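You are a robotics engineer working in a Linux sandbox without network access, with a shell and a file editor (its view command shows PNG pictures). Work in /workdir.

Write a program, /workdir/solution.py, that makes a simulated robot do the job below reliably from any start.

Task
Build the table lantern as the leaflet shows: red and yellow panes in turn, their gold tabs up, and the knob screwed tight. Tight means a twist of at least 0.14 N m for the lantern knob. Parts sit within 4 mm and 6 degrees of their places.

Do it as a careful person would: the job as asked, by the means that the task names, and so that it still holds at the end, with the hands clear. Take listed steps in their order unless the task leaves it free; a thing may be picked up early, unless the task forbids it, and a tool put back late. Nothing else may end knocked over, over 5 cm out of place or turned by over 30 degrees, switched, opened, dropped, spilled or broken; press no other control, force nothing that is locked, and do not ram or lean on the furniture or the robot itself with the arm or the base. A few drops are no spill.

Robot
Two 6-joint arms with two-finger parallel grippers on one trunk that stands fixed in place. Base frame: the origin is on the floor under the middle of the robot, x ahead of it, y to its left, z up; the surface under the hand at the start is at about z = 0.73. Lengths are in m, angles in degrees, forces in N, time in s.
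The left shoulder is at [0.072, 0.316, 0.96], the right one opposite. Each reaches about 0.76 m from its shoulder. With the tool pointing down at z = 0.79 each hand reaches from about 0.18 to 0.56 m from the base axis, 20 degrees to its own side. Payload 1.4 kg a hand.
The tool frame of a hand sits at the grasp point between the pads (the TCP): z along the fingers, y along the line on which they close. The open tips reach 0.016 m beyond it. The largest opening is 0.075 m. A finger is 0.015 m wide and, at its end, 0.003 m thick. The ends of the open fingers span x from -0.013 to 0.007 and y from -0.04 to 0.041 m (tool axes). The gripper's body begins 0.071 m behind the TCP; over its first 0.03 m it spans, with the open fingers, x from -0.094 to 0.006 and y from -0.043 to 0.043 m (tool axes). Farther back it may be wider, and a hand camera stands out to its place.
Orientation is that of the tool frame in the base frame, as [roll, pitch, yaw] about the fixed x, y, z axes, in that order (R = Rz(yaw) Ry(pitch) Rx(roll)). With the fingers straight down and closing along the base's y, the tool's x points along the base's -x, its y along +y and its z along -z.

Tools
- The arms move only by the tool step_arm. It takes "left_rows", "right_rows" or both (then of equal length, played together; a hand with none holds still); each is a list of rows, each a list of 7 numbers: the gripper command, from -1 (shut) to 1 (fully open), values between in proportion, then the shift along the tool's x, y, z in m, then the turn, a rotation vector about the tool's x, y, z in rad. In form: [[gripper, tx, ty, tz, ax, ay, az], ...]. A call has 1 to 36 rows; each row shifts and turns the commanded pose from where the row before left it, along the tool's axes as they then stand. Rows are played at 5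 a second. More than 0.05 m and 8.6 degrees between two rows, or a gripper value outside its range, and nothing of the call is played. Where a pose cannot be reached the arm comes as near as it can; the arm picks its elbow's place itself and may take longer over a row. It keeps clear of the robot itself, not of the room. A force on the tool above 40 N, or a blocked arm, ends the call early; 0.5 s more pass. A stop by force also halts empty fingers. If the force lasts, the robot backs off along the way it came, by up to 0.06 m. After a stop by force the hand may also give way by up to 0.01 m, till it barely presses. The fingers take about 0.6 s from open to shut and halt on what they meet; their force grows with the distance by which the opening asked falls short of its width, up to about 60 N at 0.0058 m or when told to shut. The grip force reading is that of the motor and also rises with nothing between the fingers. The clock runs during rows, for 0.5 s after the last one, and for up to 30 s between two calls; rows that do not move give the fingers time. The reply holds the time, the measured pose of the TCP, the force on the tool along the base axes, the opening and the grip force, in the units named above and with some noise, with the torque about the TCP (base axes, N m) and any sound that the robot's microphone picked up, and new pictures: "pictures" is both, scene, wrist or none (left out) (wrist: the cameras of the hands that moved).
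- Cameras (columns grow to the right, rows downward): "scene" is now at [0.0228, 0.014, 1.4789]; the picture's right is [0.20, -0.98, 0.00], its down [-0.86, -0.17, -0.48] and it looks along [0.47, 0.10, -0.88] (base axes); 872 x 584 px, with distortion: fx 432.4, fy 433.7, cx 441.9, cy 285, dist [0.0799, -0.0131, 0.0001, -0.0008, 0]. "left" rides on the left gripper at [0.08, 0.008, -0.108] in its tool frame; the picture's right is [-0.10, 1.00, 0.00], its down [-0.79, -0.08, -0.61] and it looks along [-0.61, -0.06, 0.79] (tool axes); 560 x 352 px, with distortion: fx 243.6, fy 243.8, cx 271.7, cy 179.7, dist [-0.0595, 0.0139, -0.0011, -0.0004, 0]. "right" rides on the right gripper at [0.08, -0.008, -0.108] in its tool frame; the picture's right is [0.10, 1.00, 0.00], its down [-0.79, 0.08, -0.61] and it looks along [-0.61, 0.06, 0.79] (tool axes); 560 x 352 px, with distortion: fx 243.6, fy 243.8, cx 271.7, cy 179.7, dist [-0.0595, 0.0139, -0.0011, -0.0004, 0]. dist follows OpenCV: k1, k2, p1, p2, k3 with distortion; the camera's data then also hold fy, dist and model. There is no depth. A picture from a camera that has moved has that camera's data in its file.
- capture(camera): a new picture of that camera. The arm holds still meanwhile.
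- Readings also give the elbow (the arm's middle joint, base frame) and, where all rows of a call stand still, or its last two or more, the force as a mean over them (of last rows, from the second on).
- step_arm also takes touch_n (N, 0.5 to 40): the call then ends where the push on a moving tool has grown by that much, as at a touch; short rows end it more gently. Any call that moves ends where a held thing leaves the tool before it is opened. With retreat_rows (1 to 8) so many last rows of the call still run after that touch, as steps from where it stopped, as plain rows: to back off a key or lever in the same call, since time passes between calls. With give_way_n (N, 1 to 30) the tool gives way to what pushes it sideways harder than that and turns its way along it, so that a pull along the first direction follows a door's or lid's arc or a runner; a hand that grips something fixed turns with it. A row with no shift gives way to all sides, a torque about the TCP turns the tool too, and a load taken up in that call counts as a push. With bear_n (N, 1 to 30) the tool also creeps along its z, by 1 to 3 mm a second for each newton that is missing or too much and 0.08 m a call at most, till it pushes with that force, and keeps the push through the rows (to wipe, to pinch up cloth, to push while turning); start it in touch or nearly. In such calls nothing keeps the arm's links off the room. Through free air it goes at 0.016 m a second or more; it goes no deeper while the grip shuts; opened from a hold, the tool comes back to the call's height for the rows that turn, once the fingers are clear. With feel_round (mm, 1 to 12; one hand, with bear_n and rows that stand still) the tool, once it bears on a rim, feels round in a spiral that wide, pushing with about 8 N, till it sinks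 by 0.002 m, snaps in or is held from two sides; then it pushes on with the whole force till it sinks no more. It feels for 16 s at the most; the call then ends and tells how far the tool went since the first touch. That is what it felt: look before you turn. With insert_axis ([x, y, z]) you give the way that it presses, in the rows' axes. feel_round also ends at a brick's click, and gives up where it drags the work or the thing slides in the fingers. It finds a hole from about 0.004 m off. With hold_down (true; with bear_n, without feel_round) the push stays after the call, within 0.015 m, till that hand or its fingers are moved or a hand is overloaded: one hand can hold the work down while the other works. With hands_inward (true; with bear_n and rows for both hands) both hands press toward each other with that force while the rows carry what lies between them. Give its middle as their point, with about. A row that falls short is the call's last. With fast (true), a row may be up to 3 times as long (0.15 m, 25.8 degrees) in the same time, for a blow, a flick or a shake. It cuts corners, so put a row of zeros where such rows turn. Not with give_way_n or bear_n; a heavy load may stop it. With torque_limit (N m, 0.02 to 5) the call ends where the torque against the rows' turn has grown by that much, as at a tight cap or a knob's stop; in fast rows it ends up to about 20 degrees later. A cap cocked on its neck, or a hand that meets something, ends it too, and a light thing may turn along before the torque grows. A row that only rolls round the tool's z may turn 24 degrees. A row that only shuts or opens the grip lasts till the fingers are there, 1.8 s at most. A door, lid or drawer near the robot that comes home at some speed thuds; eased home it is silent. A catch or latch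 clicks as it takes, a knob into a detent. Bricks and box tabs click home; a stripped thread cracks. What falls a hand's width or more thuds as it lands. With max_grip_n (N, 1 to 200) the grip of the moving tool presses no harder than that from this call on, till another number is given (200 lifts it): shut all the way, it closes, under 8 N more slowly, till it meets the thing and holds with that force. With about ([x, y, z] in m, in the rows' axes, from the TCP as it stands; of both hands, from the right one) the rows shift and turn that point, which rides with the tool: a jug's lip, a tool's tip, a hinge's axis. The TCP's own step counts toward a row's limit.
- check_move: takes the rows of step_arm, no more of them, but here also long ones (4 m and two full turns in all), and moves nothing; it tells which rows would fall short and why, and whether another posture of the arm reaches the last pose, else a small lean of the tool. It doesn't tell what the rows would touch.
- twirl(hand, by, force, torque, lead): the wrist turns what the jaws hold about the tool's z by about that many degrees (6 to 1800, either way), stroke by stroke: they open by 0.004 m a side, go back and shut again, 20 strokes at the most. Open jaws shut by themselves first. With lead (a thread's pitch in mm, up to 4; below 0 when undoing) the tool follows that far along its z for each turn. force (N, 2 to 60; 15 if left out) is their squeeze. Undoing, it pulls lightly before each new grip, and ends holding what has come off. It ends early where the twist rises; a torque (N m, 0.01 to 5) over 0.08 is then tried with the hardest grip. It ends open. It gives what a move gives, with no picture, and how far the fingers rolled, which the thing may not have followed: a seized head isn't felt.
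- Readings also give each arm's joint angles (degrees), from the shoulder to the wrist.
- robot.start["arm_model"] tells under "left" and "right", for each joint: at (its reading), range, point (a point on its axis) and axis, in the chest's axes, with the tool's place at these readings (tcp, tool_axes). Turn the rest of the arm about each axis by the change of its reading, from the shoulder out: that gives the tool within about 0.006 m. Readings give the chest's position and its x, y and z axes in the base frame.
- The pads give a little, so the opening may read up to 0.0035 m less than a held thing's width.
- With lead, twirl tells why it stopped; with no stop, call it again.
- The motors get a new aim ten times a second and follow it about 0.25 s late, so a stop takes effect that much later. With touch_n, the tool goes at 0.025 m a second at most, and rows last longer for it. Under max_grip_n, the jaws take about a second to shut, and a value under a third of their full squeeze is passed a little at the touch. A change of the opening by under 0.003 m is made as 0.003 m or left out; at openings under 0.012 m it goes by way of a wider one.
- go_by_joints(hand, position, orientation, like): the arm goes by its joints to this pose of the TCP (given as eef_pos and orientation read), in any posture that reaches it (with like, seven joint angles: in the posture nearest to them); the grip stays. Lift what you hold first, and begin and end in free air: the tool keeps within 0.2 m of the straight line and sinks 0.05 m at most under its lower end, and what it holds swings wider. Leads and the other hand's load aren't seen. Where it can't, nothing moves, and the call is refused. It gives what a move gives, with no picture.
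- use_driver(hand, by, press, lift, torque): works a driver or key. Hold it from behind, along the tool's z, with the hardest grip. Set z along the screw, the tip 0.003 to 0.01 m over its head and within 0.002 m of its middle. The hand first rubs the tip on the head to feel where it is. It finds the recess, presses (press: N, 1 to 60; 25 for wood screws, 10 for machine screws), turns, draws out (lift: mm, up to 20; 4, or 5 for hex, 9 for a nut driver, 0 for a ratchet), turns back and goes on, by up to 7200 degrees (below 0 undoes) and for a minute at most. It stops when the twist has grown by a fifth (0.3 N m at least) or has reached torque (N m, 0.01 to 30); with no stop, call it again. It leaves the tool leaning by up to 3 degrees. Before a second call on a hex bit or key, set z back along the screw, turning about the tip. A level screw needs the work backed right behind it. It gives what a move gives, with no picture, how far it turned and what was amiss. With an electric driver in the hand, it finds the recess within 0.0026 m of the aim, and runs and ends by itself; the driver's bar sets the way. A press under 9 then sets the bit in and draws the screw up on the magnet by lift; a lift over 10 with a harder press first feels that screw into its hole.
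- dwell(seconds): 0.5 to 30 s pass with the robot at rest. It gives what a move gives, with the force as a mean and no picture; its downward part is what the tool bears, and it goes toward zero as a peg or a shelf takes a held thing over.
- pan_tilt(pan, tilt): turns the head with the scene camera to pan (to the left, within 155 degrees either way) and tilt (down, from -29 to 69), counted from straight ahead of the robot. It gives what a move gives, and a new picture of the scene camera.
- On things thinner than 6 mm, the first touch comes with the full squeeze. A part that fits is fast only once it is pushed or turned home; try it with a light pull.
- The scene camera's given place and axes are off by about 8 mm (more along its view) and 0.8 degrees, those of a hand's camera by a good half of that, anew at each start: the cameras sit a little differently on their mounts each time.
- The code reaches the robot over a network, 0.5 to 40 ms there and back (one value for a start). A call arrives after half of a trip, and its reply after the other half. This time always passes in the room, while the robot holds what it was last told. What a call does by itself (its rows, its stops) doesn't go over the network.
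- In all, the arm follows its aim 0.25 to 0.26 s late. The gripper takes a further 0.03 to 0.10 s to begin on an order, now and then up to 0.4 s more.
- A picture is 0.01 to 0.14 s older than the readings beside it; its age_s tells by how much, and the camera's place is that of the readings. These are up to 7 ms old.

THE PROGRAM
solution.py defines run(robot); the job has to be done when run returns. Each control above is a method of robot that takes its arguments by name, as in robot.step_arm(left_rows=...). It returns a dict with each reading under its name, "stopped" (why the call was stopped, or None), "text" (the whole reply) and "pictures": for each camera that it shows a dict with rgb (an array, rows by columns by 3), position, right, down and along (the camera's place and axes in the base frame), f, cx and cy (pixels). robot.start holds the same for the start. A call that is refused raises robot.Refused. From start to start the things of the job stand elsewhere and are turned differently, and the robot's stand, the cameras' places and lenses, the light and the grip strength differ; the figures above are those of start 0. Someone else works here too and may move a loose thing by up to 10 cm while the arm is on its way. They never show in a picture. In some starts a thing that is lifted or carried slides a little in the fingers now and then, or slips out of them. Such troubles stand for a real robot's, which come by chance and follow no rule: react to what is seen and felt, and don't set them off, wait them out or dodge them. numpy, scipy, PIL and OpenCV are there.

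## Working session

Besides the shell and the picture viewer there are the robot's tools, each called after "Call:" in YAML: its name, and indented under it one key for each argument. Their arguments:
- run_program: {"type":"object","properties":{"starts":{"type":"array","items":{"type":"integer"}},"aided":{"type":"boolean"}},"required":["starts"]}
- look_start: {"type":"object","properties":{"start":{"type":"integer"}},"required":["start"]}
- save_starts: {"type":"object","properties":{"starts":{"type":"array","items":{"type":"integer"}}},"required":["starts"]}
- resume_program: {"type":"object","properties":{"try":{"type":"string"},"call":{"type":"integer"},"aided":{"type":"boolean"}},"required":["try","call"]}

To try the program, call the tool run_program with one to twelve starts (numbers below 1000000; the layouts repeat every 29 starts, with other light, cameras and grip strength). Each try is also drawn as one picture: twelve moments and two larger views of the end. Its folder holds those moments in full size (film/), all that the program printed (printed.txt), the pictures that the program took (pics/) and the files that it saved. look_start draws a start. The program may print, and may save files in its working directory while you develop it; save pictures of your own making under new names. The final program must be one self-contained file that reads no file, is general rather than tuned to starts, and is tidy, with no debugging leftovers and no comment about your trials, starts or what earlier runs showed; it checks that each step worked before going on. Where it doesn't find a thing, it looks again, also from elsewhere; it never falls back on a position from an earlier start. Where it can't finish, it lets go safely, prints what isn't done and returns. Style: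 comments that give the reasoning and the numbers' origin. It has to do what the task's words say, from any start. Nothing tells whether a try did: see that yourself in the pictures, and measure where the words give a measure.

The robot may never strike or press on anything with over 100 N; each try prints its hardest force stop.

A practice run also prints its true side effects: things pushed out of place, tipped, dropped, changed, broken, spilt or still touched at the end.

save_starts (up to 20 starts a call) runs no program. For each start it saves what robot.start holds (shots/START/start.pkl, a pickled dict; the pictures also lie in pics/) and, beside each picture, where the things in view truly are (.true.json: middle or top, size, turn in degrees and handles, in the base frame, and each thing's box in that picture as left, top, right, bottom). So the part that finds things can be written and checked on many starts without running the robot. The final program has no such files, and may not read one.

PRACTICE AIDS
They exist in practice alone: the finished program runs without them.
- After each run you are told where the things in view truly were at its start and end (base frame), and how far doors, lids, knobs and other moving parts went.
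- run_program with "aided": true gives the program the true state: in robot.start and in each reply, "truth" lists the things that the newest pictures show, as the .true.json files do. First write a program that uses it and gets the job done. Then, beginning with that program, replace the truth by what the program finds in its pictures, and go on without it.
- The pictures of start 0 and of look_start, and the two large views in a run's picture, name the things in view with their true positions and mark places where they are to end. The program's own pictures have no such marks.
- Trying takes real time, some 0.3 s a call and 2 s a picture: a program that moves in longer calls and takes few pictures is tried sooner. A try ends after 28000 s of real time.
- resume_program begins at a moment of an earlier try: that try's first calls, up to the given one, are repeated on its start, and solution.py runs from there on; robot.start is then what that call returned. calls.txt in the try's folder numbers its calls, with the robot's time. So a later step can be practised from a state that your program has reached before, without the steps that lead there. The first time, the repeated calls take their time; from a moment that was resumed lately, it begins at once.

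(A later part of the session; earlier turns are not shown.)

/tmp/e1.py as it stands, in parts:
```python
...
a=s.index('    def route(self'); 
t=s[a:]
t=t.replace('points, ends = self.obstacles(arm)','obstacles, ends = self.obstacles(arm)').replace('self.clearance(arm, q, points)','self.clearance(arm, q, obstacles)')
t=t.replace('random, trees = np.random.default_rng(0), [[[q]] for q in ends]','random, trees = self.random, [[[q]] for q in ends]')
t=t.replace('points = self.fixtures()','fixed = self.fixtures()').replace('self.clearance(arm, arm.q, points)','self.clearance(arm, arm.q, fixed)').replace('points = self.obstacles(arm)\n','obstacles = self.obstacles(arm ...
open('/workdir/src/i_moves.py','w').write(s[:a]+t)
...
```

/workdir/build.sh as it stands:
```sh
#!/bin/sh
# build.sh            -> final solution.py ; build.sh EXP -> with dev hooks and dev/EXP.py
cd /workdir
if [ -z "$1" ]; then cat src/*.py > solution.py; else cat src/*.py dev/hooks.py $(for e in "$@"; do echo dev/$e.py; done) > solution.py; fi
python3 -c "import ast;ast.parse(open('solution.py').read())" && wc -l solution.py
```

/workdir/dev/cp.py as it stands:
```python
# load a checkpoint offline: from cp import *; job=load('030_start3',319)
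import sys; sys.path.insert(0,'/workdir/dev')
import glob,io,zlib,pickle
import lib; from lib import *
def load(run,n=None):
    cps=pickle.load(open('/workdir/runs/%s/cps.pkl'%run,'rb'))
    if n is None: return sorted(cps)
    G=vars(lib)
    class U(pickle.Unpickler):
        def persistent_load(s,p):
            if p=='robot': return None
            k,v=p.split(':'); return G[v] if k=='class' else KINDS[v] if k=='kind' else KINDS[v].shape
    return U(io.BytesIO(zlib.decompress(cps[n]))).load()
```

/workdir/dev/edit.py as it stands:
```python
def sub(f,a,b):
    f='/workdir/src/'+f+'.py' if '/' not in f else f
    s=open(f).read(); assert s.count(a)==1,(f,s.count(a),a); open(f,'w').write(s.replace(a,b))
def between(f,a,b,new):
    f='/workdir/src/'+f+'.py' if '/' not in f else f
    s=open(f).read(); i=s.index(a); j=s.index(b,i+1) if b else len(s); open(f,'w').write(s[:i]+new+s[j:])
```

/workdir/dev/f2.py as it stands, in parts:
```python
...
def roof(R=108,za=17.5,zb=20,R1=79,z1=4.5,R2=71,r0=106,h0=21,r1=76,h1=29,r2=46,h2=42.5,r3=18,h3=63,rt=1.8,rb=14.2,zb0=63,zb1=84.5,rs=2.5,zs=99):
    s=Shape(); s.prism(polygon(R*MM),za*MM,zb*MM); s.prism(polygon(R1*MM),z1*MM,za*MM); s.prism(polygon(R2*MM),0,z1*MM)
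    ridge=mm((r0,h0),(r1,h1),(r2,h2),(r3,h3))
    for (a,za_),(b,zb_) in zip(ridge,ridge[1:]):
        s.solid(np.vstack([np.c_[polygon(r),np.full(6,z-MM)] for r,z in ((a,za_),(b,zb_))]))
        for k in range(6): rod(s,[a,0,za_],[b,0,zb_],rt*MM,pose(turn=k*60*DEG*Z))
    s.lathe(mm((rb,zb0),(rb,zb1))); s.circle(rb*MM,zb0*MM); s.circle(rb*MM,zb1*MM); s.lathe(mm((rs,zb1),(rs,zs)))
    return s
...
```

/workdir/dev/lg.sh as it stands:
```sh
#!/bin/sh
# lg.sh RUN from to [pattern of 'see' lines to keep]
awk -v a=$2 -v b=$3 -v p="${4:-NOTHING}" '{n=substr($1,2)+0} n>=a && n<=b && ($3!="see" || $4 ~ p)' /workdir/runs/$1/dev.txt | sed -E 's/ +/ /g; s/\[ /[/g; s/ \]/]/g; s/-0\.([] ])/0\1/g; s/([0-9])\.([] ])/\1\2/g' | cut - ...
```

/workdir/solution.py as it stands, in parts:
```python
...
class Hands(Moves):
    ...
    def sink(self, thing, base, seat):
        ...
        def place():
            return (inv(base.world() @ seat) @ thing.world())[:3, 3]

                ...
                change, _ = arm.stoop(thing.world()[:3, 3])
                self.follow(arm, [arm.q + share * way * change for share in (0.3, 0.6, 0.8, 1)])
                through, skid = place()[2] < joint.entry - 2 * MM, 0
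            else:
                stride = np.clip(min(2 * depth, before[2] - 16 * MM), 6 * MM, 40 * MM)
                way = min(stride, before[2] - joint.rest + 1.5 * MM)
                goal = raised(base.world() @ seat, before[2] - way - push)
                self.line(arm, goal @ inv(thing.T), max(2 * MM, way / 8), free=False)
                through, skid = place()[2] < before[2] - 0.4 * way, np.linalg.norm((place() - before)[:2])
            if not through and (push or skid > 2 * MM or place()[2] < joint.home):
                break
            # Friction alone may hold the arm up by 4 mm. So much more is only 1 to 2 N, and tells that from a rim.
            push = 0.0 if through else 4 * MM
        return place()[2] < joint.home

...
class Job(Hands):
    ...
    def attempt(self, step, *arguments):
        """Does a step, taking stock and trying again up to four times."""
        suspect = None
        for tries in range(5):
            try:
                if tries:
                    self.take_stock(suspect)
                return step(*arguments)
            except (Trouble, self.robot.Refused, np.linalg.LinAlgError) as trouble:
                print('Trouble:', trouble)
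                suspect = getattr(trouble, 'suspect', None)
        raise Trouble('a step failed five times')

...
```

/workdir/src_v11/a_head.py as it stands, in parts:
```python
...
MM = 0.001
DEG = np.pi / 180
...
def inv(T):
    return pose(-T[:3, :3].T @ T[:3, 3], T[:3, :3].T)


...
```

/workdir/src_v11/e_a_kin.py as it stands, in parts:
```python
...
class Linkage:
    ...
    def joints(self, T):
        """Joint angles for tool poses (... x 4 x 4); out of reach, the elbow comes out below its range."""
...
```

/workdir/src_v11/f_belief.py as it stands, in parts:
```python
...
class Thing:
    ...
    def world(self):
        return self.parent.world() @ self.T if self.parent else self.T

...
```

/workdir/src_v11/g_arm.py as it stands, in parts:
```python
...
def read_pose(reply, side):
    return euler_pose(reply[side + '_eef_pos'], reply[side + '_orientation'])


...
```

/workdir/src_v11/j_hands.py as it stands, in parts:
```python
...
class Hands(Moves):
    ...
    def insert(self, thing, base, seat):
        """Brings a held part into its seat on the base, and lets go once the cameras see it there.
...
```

View /workdir/runs/044_start163/film.png

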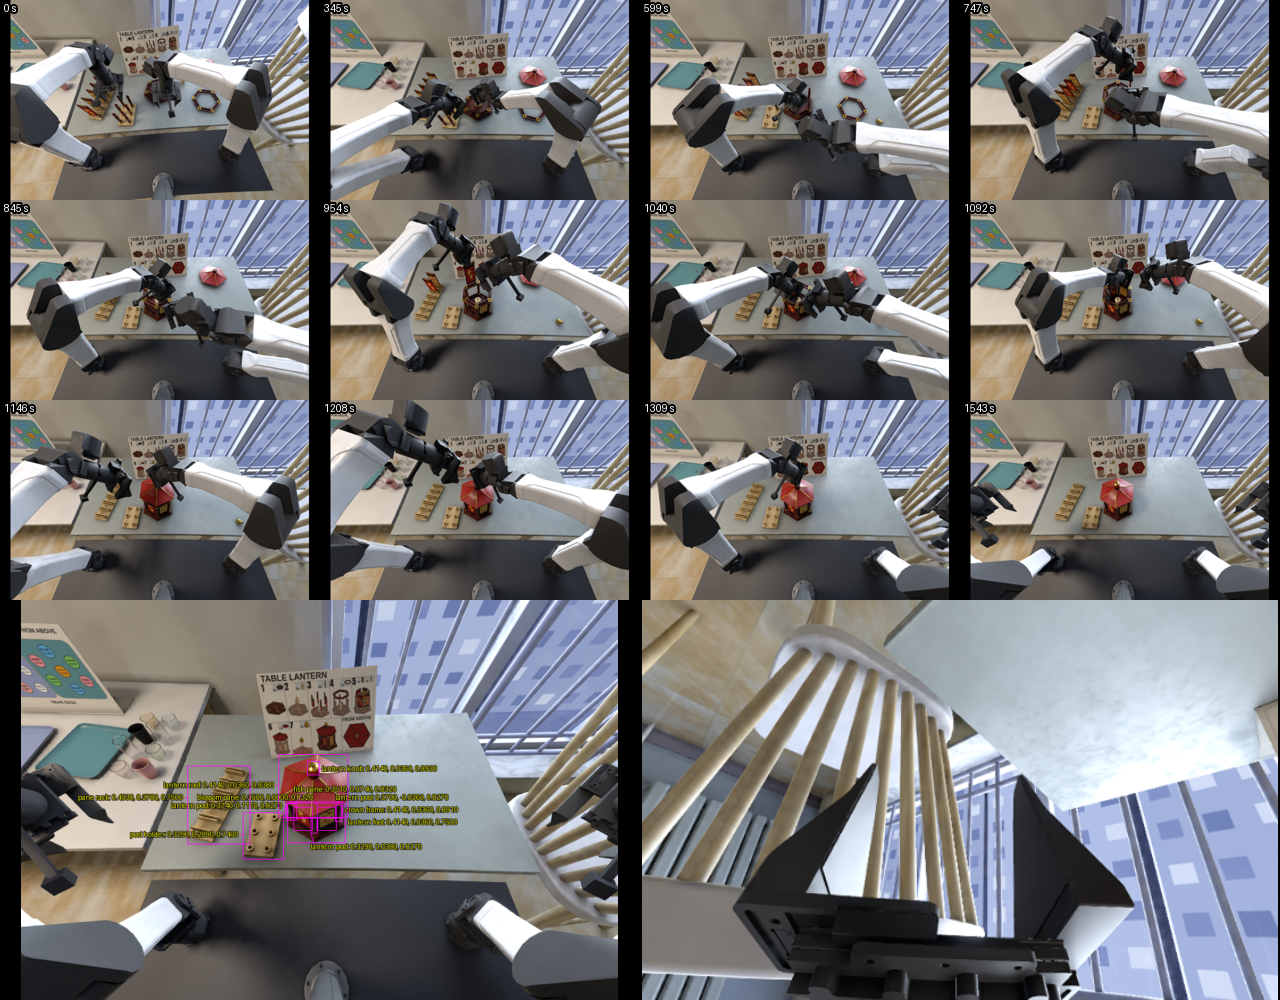

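```bash
cd /workdir; W=230 dev/lg.sh 044_start168 515 592 'roof|crown' | cut -c1-200; for r in runs/044_*; do grep "< turn" $r/dev.txt | tail -1 | sed -E 's/ +/ /g'; done
```

```text
[515 961s] see crown True r#515 0.74/1007 r#515 0.74/985 d [0 0 0 0 0 0] 
[515 961s] < check_posts True [0.1 0.2 0.3 0.8 0 2.2]
[515 961s] CHECKPOINT 515 cpu 335
[515 961s] > add_one [roof]
[516 961s] see roof True s#516 0.73/827 s#516 0.78/823 d [0 0 0 0 0 0] 
[516 961s] > watch left [404.2 25.1 927.7] 0.4363 -2.328 . []
[517 969s] < watch True q [-32 -22 110 53 9 9] d 0.33
[517 969s] > take roof plan(right w30)
[520 974s] see roof True r#520 0.81/1285 d [-0.5 0.4 0 0 0 0.1] 
[521 976s] line to [443.6 -331.9 840.2] miss [0.1 0.8 -0.1 0.1 0 0.1] F [2 0 2] w 0.0 gap 50.1
[522 976s] see roof True r#522 0.78/1243 r#522 0.79/1244 d [0 0 0 0 0 0] 
[523 979s] line to [443.6 -331.9 815.2] miss [0 0.4 0.1 -0.1 -0.1 0] F [1 0 1] w 0.0 gap 50.1
[523 979s] settle [0 -0.4 -0.1] -> [0 -0.4 -0.1] max 0.4 in 0
[525 981s] shut 60 gap 28.9
[526 984s] line to [443.6 -331.3 865.5] miss [0.2 -0.5 1.5 0 0.2 0] F [0 0 -5] w 2.5 gap 28.9
[527 993s] > insert roof crown [0 0 4] yaw -60.0 tilt 0.0
[530 993s] see crown True l#528 0.81/718 s#530 0.76/262 l#528 0.82/723 s#530 0.75/283 d [0 0 0 0 0 0] 
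[530 993s] see roof True l#528 0.84/1163 r#529 0.74/1105 s#530 0.59/646 l#528 0.85/1167 r#529 0.65/1107 s#530 0.57/642 d [0.3 0.8 -0.1 0.4 0 0.4] 
[531 997s] line to [401.7 22.2 993.7] miss [-0.1 -1 4.4 0.1 -0.5 -0.2] F [9 9 3] w 2.5 gap 28.9
[534 997s] see crown True l#532 0.78/669 s#534 0.66/181 l#532 0.78/669 s#534 0.64/189 d [0 0 0 0 0 0] 
[534 997s] see roof True l#532 0.80/1179 r#533 0.75/1106 s#534 0.62/635 l#532 0.80/1182 r#533 0.76/1105 s#534 0.66/634 d [0.1 0.2 -0.2 0 0 0] 
[535 1000s] settle [-0.6 1.3 -4.7] -> [-0.1 0.7 -2.4] max 0.9 in 1
[535 1000s] > sink roof crown [0 0 4] yaw -60.0 tilt 0.0
[537 1003s] line to [401.9 22.3 977.3] miss [-0.3 -0.4 4.3 0.3 -0.2 -0.1] F [6 6 1] w 2.5 gap 28.9
[537 1003s] < sink False rel [0 0 6.3 0.1 -0.3 -0.1]
[538 1004s] line to [401.6 22.1 993.8] miss [0.3 0.1 -1.1 -0.2 0.2 -0.1] F [-4 -4 -5] w 2.5 gap 28.9
[541 1004s] see crown True l#539 0.75/622 s#541 0.84/164 l#539 0.75/624 s#541 0.85/165 d [0 0 0 0 0 0] 
[541 1004s] see roof True l#539 0.88/1145 r#540 0.75/1108 s#541 0.60/631 l#539 0.87/1145 r#540 0.75/1108 s#541 0.60/631 d [0 0 -0.1 0 0 0] 
[541 1004s] settle [0.3 0 0] -> [0.3 0 0] max 0.4 in 0
[541 1004s] > sink roof crown [0 0 4] yaw -60.0 tilt 0.0
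[543 1010s] line to [401.9 22.4 981.4] miss [0.8 -0.9 5.1 -0.1 -0.5 -0.3] F [6 4 0] w 2.5 gap 28.9
[543 1010s] < sink False rel [0.8 -1.7 11.1 -0.3 -0.4 -0.3]
[544 1011s] line to [401.7 22.2 993.9] miss [-1.7 -1.7 1.9 0 -0.1 0] F [1 1 -3] w 2.5 gap 28.9
[547 1011s] see crown True l#545 0.77/644 s#547 0.88/162 l#545 0.78/646 s#547 0.87/162 d [0 0 0 0 0 0] 
[547 1011s] see roof True l#545 0.83/1186 r#546 0.76/1106 s#547 0.60/637 l#545 0.83/1190 r#546 0.76/1106 s#547 0.60/638 d [0.1 0.2 -0.1 0 0 0] 
[547 1011s] settle [0.6 0.8 -2.4] -> [0.6 0.8 -2.4] max 0.8 in 0
[547 1011s] > sink roof crown [0 0 4] yaw -60.0 tilt 0.0
[550 1018s] line to [401.9 22.3 975.1] miss [-0.2 0.1 5.1 0.5 -0.4 0] F [7 8 3] w 2.5 gap 28.9
[550 1018s] < sink False rel [0.7 0.5 4.8 0.2 -0.6 0]
[551 1020s] line to [401.6 22.1 993.9] miss [0.7 0.9 -0.4 -0.1 0.1 0.1] F [-6 -6 -6] w 2.5 gap 28.9
[554 1020s] see crown True l#552 0.81/625 s#554 0.67/192 l#552 0.80/638 s#554 0.68/202 d [0 0 0 0 0 0] 
[554 1020s] see roof True l#552 0.81/1194 r#553 0.75/1108 s#554 0.61/628 l#552 0.82/1146 r#553 0.75/1108 s#554 0.61/628 d [0 0 -0.1 0 0 0] 
[554 1020s] settle [0.7 0.3 -0.7] -> [0.7 0.3 -0.7] max 0.8 in 0
[554 1020s] > sink roof crown [0 0 4] yaw -60.0 tilt 0.0
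[556 1025s] line to [401.9 22.4 976.8] miss [-0.1 0.1 4.5 0 -0.1 0] F [1 2 -1] w 2.5 gap 28.9
[556 1025s] < sink False rel [0.2 0.1 5.7 0 -0.1 0]
[557 1026s] line to [401.6 22.2 994] miss [0.3 -0.2 2.6 0.1 -0.2 -0.1] F [-4 -3 -7] w 2.5 gap 28.9
[560 1026s] see crown True l#558 0.81/659 s#560 0.68/205 l#558 0.80/662 s#560 0.70/206 d [0 0 0 0 0 0] 
[560 1026s] see roof True l#558 0.80/1138 r#559 0.75/1107 s#560 0.60/630 l#558 0.80/1188 r#559 0.74/1107 s#560 0.59/631 d [0 -0.1 0 -0.1 0.1 -0.1] 
[561 1030s] settle [-2.6 -1.8 -3.8] -> [-0.5 -0.4 -3] max 0.9 in 1
[561 1030s] > sink roof crown [0 0 4] yaw -60.0 tilt 0.0
[564 1034s] line to [401.8 22.3 977.1] miss [-0.5 0.4 4.9 0.3 -0.2 0.1] F [5 4 0] w 2.5 gap 28.9
[564 1034s] < sink False rel [0.2 0.8 6.6 0.1 -0.3 0.1]
[565 1036s] line to [401.6 22.1 994] miss [-0.7 -0.3 -4.1 -0.3 0.3 0] F [-2 -2 -3] w 2.5 gap 28.9
[568 1036s] see crown True l#566 0.74/597 s#568 0.88/111 l#566 0.73/596 s#568 0.88/113 d [0 0 0 0 0 0] 
[568 1036s] see roof True l#566 0.82/1196 r#567 0.74/1106 s#568 0.60/628 l#566 0.83/1200 r#567 0.74/1106 s#568 0.59/628 d [0.1 0.1 0 0.1 -0.1 0] 
[569 1039s] settle [3 2.5 2.9] -> [1.1 0.9 0.1] max 1.1 in 1
[569 1039s] > sink roof crown [0 0 4] yaw -60.0 tilt 0.0
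[572 1043s] line to [401.8 22.3 976.7] miss [-0.1 0.4 4.9 0.3 -0.4 0] F [1 1 -2] w 2.5 gap 28.9
[573 1045s] line to [401.8 22.3 971.7] miss [-0.1 0.7 3.1 0.2 -0.2 0] F [1 0 0] w 2.5 gap 28.9
[573 1045s] < sink True rel [0.6 0.7 -0.6 0 -0.2 0]
[576 1045s] see crown True l#574 0.84/388 s#576 0.66/50 d [0 0 0 0 0 0] 
[576 1045s] see roof True l#574 0.81/1206 r#575 0.74/1106 s#576 0.64/612 l#574 0.82/1206 r#575 0.74/1108 s#576 0.63/612 d [0 0 0 0 0 0] 
[576 1045s] > let_go right
[579 1052s] line to [400.8 22.1 1005.5] miss [0.7 0.6 -1.8 -0.1 0.1 0] F [-5 -4 -3] w 0.0 gap 49.8
[580 1054s] line to [401.5 22.6 1033.8] miss [0.3 0.5 -1.1 0 0 0] F [-5 -6 -3] w 0.0 gap 49.8
[583 1054s] see crown True l#581 0.82/393 s#583 0.42/50 l#581 0.83/399 s#583 0.66/50 d [0 0 0 0 0 0] 
[583 1054s] see roof True l#581 0.85/1306 r#582 0.69/1258 s#583 0.64/861 l#581 0.86/1253 r#582 0.70/1234 s#583 0.63/859 d [-1 -0.2 -0.2 0.1 -0.1 0.3] 
[583 1054s] < insert None rel [-0.9 0.3 -0.2 0 -0.1 0.3]
[583 1054s] CHECKPOINT 583 cpu 363
[583 1054s] > add_one [knob]
[584 1054s] > peer [231.4 -477.3 744]
[584 1054s] > watch right [231.4 -477.3 744] 0.9599 None
[587 1069s] < watch True q [-25 4 120 63 24 111] d 0.28
[588 1069s] > find . right knob
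[588 1069s] < find True [211.3 -473.7 744] yaw -6.4 tilt 90.0
[588 1069s] > watch left [403.2 24.7 1012.5] 0.4363 -2.324 . []
[589 1076s] < watch True q [-25 -4 81 68 24 28] d 0.28
[589 1076s] > take knob plan(right w28)
[736 1370s] < turn at 9 proud 0.3 gap 26.2 twist 0.50 idle 0.10 tight True
[770 1388s] < turn at 6 proud 0.3 gap 26.4 twist 0.36 idle 0.08 tight True
[763 1454s] < turn at 6 proud 0.7 gap 26.0 twist 0.39 idle 0.08 tight True
[727 1352s] < turn at 8 proud 0.9 gap 26.0 twist 0.49 idle 0.08 tight True
[752 1393s] < turn at 5 proud 0.5 gap 26.6 twist 0.47 idle 0.09 tight True
[728 1327s] < turn at 6 proud 0.6 gap 26.6 twist 0.41 idle 0.08 tight True
[807 1502s] < turn at 5 proud 0.8 gap 26.7 twist 0.35 idle 0.08 tight True
[779 1469s] < turn at 5 proud 0.6 gap 26.4 twist 0.44 idle 0.07 tight True
[728 1368s] < turn at 5 proud 0.8 gap 26.2 twist 0.54 idle 0.08 tight True
[738 1364s] < turn at 5 proud 0.4 gap 26.6 twist 0.49 idle 0.09 tight True
[733 1304s] < turn at 7 proud 0.7 gap 26.4 twist 0.61 idle 0.07 tight True
[775 1419s] < turn at 6 proud 0.9 gap 26.4 twist 0.34 idle 0.08 tight True
```

```bash
cd /workdir; export OMP_NUM_THREADS=1 OPENBLAS_NUM_THREADS=1; python3 - <<'EOF'
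import sys; sys.path.insert(0,'/workdir/dev')
from cp import *
np.set_printoptions(precision=2,suppress=True,linewidth=170)
job=load('044_start168',583); a=job.right; print('lead',a.lead/DEG)
log=pickle.load(open('/workdir/runs/044_start168/log.pkl','rb'))
rel=None
for k,kw,r in log[1:]:
    if 527<=r['_n']<=574 and k=='step_arm' and 'right_rows' in kw:
        T=read_pose(r,'right'); q=a.linkage.joints(T); W=a.world(q)
        if rel is None: rel=inv(a.world(a.linkage.joints(read_pose([e[2] for e in log[1:] if e[2]['_n']==573][0],'right'))))@job.roof.world()
        p=(inv(job.roof.world())@W@rel)[:3,3]/MM
        print(r['_n'],len(kw['right_rows']),'q',q/DEG,'roof',p.round(1),'F',r['right_contact_force'])
EOF
```

```text
lead [[-0.18 -0.72 -0.28 -0.33 -0.31 -0.34]
 [ 0.35  0.45  0.26  0.    0.55  0.37]]
527 27 q [43.65 32.5  57.31 64.91  0.54 -3.31] roof [ 0.  -3.5 30. ] F [0.8, 0.9, 0.6]
531 4 q [44.24 31.13 61.19 61.79  1.31 -2.66] roof [-0.2 -1.1 23.2] F [8.7, 9.1, 2.8]
535 2 q [44.01 31.45 61.18 61.8   0.91 -2.7 ] roof [-0.4 -1.4 20.7] F [-5.5, -4.5, -4.2]
536 5 q [44.25 32.95 61.14 62.13  1.01 -2.71] roof [-3.8 -0.7  8.6] F [-0.9, -1.2, -1.7]
537 5 q [44.25 31.36 64.33 59.04  0.94 -2.67] roof [-0.7  0.2  7.2] F [5.5, 5.8, 1.2]
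538 5 q [44.26 32.03 60.81 61.99  1.01 -2.75] roof [-0.5  0.1 17.9] F [-4.4, -4.1, -5.1]
542 5 q [44.12 32.69 60.86 61.88  0.82 -2.8 ] roof [-0.7 -0.4 12.5] F [-0.4, -1.0, -0.3]
543 5 q [44.22 31.74 62.65 60.4   1.53 -2.7 ] roof [ 0.2 -2.4 11.9] F [5.9, 4.1, -0.4]
544 3 q [44.19 31.05 61.67 61.8   1.02 -2.9 ] roof [-2.5 -1.1 21.2] F [0.8, 0.6, -3.4]
548 5 q [44.23 31.84 61.76 61.81  1.08 -2.89] roof [-3.7 -1.4 14.4] F [-2.9, -3.3, -2.4]
549 5 q [44.19 33.04 61.47 62.1   1.17 -2.85] roof [-5.  -2.3  6.2] F [-3.9, -4.1, -4.4]
550 5 q [44.13 31.17 65.02 58.33  0.84 -2.86] roof [ 0.1 -0.4  5.8] F [6.9, 7.6, 2.7]
551 5 q [44.18 32.14 60.48 62.09  0.93 -2.91] roof [ 0.5 -0.2 18.6] F [-5.5, -5.8, -6.3]
555 5 q [44.08 33.36 60.62 62.44  1.05 -2.86] roof [-3.  -2.4  7.9] F [1.7, 2.8, 0.0]
556 5 q [44.17 31.85 63.59 59.57  1.08 -2.84] roof [-0.2 -1.1  6.8] F [0.7, 1.7, -1.2]
557 5 q [44.07 31.56 60.7  62.05  1.15 -2.82] roof [ 0.5 -1.9 22.2] F [-4.1, -3.4, -7.3]
561 2 q [44.13 31.58 60.73 62.42  1.18 -2.6 ] roof [-1.8 -1.7 21.5] F [-2.5, -3.0, -4.1]
562 5 q [44.12 32.73 60.54 62.55  1.28 -2.72] roof [-2.5 -2.7 13.3] F [-2.0, -1.3, -0.5]
563 5 q [44.17 33.39 60.49 62.64  1.33 -2.69] roof [-3.4 -2.7  8.2] F [-1.5, -1.8, -0.7]
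564 5 q [44.2  31.49 64.06 59.17  0.83 -2.9 ] roof [-0.2  0.1  7.5] F [5.0, 4.2, 0.2]
565 4 q [44.18 31.74 61.88 61.3   0.98 -2.83] roof [-1.4 -0.8 15.1] F [-2.1, -2.0, -3.2]
569 2 q [44.02 31.54 61.67 61.11  0.92 -2.87] roof [ 1.1 -1.4 18.1] F [3.1, 3.6, -0.8]
570 5 q [44.03 32.31 61.26 61.35  0.96 -2.87] roof [ 1.  -1.5 13.9] F [-3.0, -1.6, -1.4]
571 5 q [44.13 33.1  61.26 61.36  1.   -2.9 ] roof [ 0.  -1.2  7.6] F [-0.7, -1.1, -0.5]
572 5 q [44.25 31.42 64.32 58.88  1.05 -2.85] roof [ 0.3 -0.2  7. ] F [1.2, 1.3, -1.8]
573 6 q [44.26 31.6  65.56 57.76  0.97 -2.85] roof [-0. -0. -0.] F [0.6, -0.1, 0.4]
```

```bash
cd /workdir/dev; export OMP_NUM_THREADS=1 OPENBLAS_NUM_THREADS=1; python3 - <<'EOF'
from edit import *
sub('j_hands','''                through, skid = place()[2] < before[2] - 0.4 * way, np.linalg.norm((place() - before)[:2])
''','''                through = place()[2] < before[2] - 0.4 * way
                skid = np.linalg.norm(place()[:2]) - np.linalg.norm(before[:2])     # away from the seat's axis
''')
sub('k_job','''        """Does a step, taking stock and trying again up to four times."""''',
'''        """Does a step, taking stock and trying again up to four times. A degenerate fit raises a ValueError."""''')
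sub('k_job','except (Trouble, self.robot.Refused, np.linalg.LinAlgError) as trouble:','except (Trouble, self.robot.Refused, ValueError) as trouble:')
EOF
cd ..; python3 -c "
import numpy as np; print(issubclass(np.linalg.LinAlgError,ValueError))"; python3 dev/sim.py 2 | cut -c1-250; rm -rf src_v12; cp -r src src_v12; ./build.sh; awk 'length>120' solution.py | wc -l; grep -nE "open\(|pickle|truth|imwrite|/workdir|print\(" solution.py; grep -niE "#.*(trial|earlier run|start [0-9]|layout|TODO|debug)" solution.py; python3 -m pyflakes solution.py 2>&1 | head
```

```text
True
2 [1000. 1000.] sim 754 cpu 75 calls 341 pics 254 foot[444  37] conv 4.2 caR40/29 poL30/17 poL25/19 poL25/19 poL25/29 poL25/29 poL25/33 crR20/18 paL35/15 paL35/16 paL50/17 paL30/16 paL50/17 paL50/27 roR35/17 knR45/11 screwL 13
2439 solution.py
0
2400:                print('Trouble:', trouble)
2438:            print('Giving up:', trouble)
2439:    print('Not done: ' + ', '.join(job.undone()) if job.undone() else 'The lantern is built and its knob is tight.')
python3.13: No module named pyflakes
```

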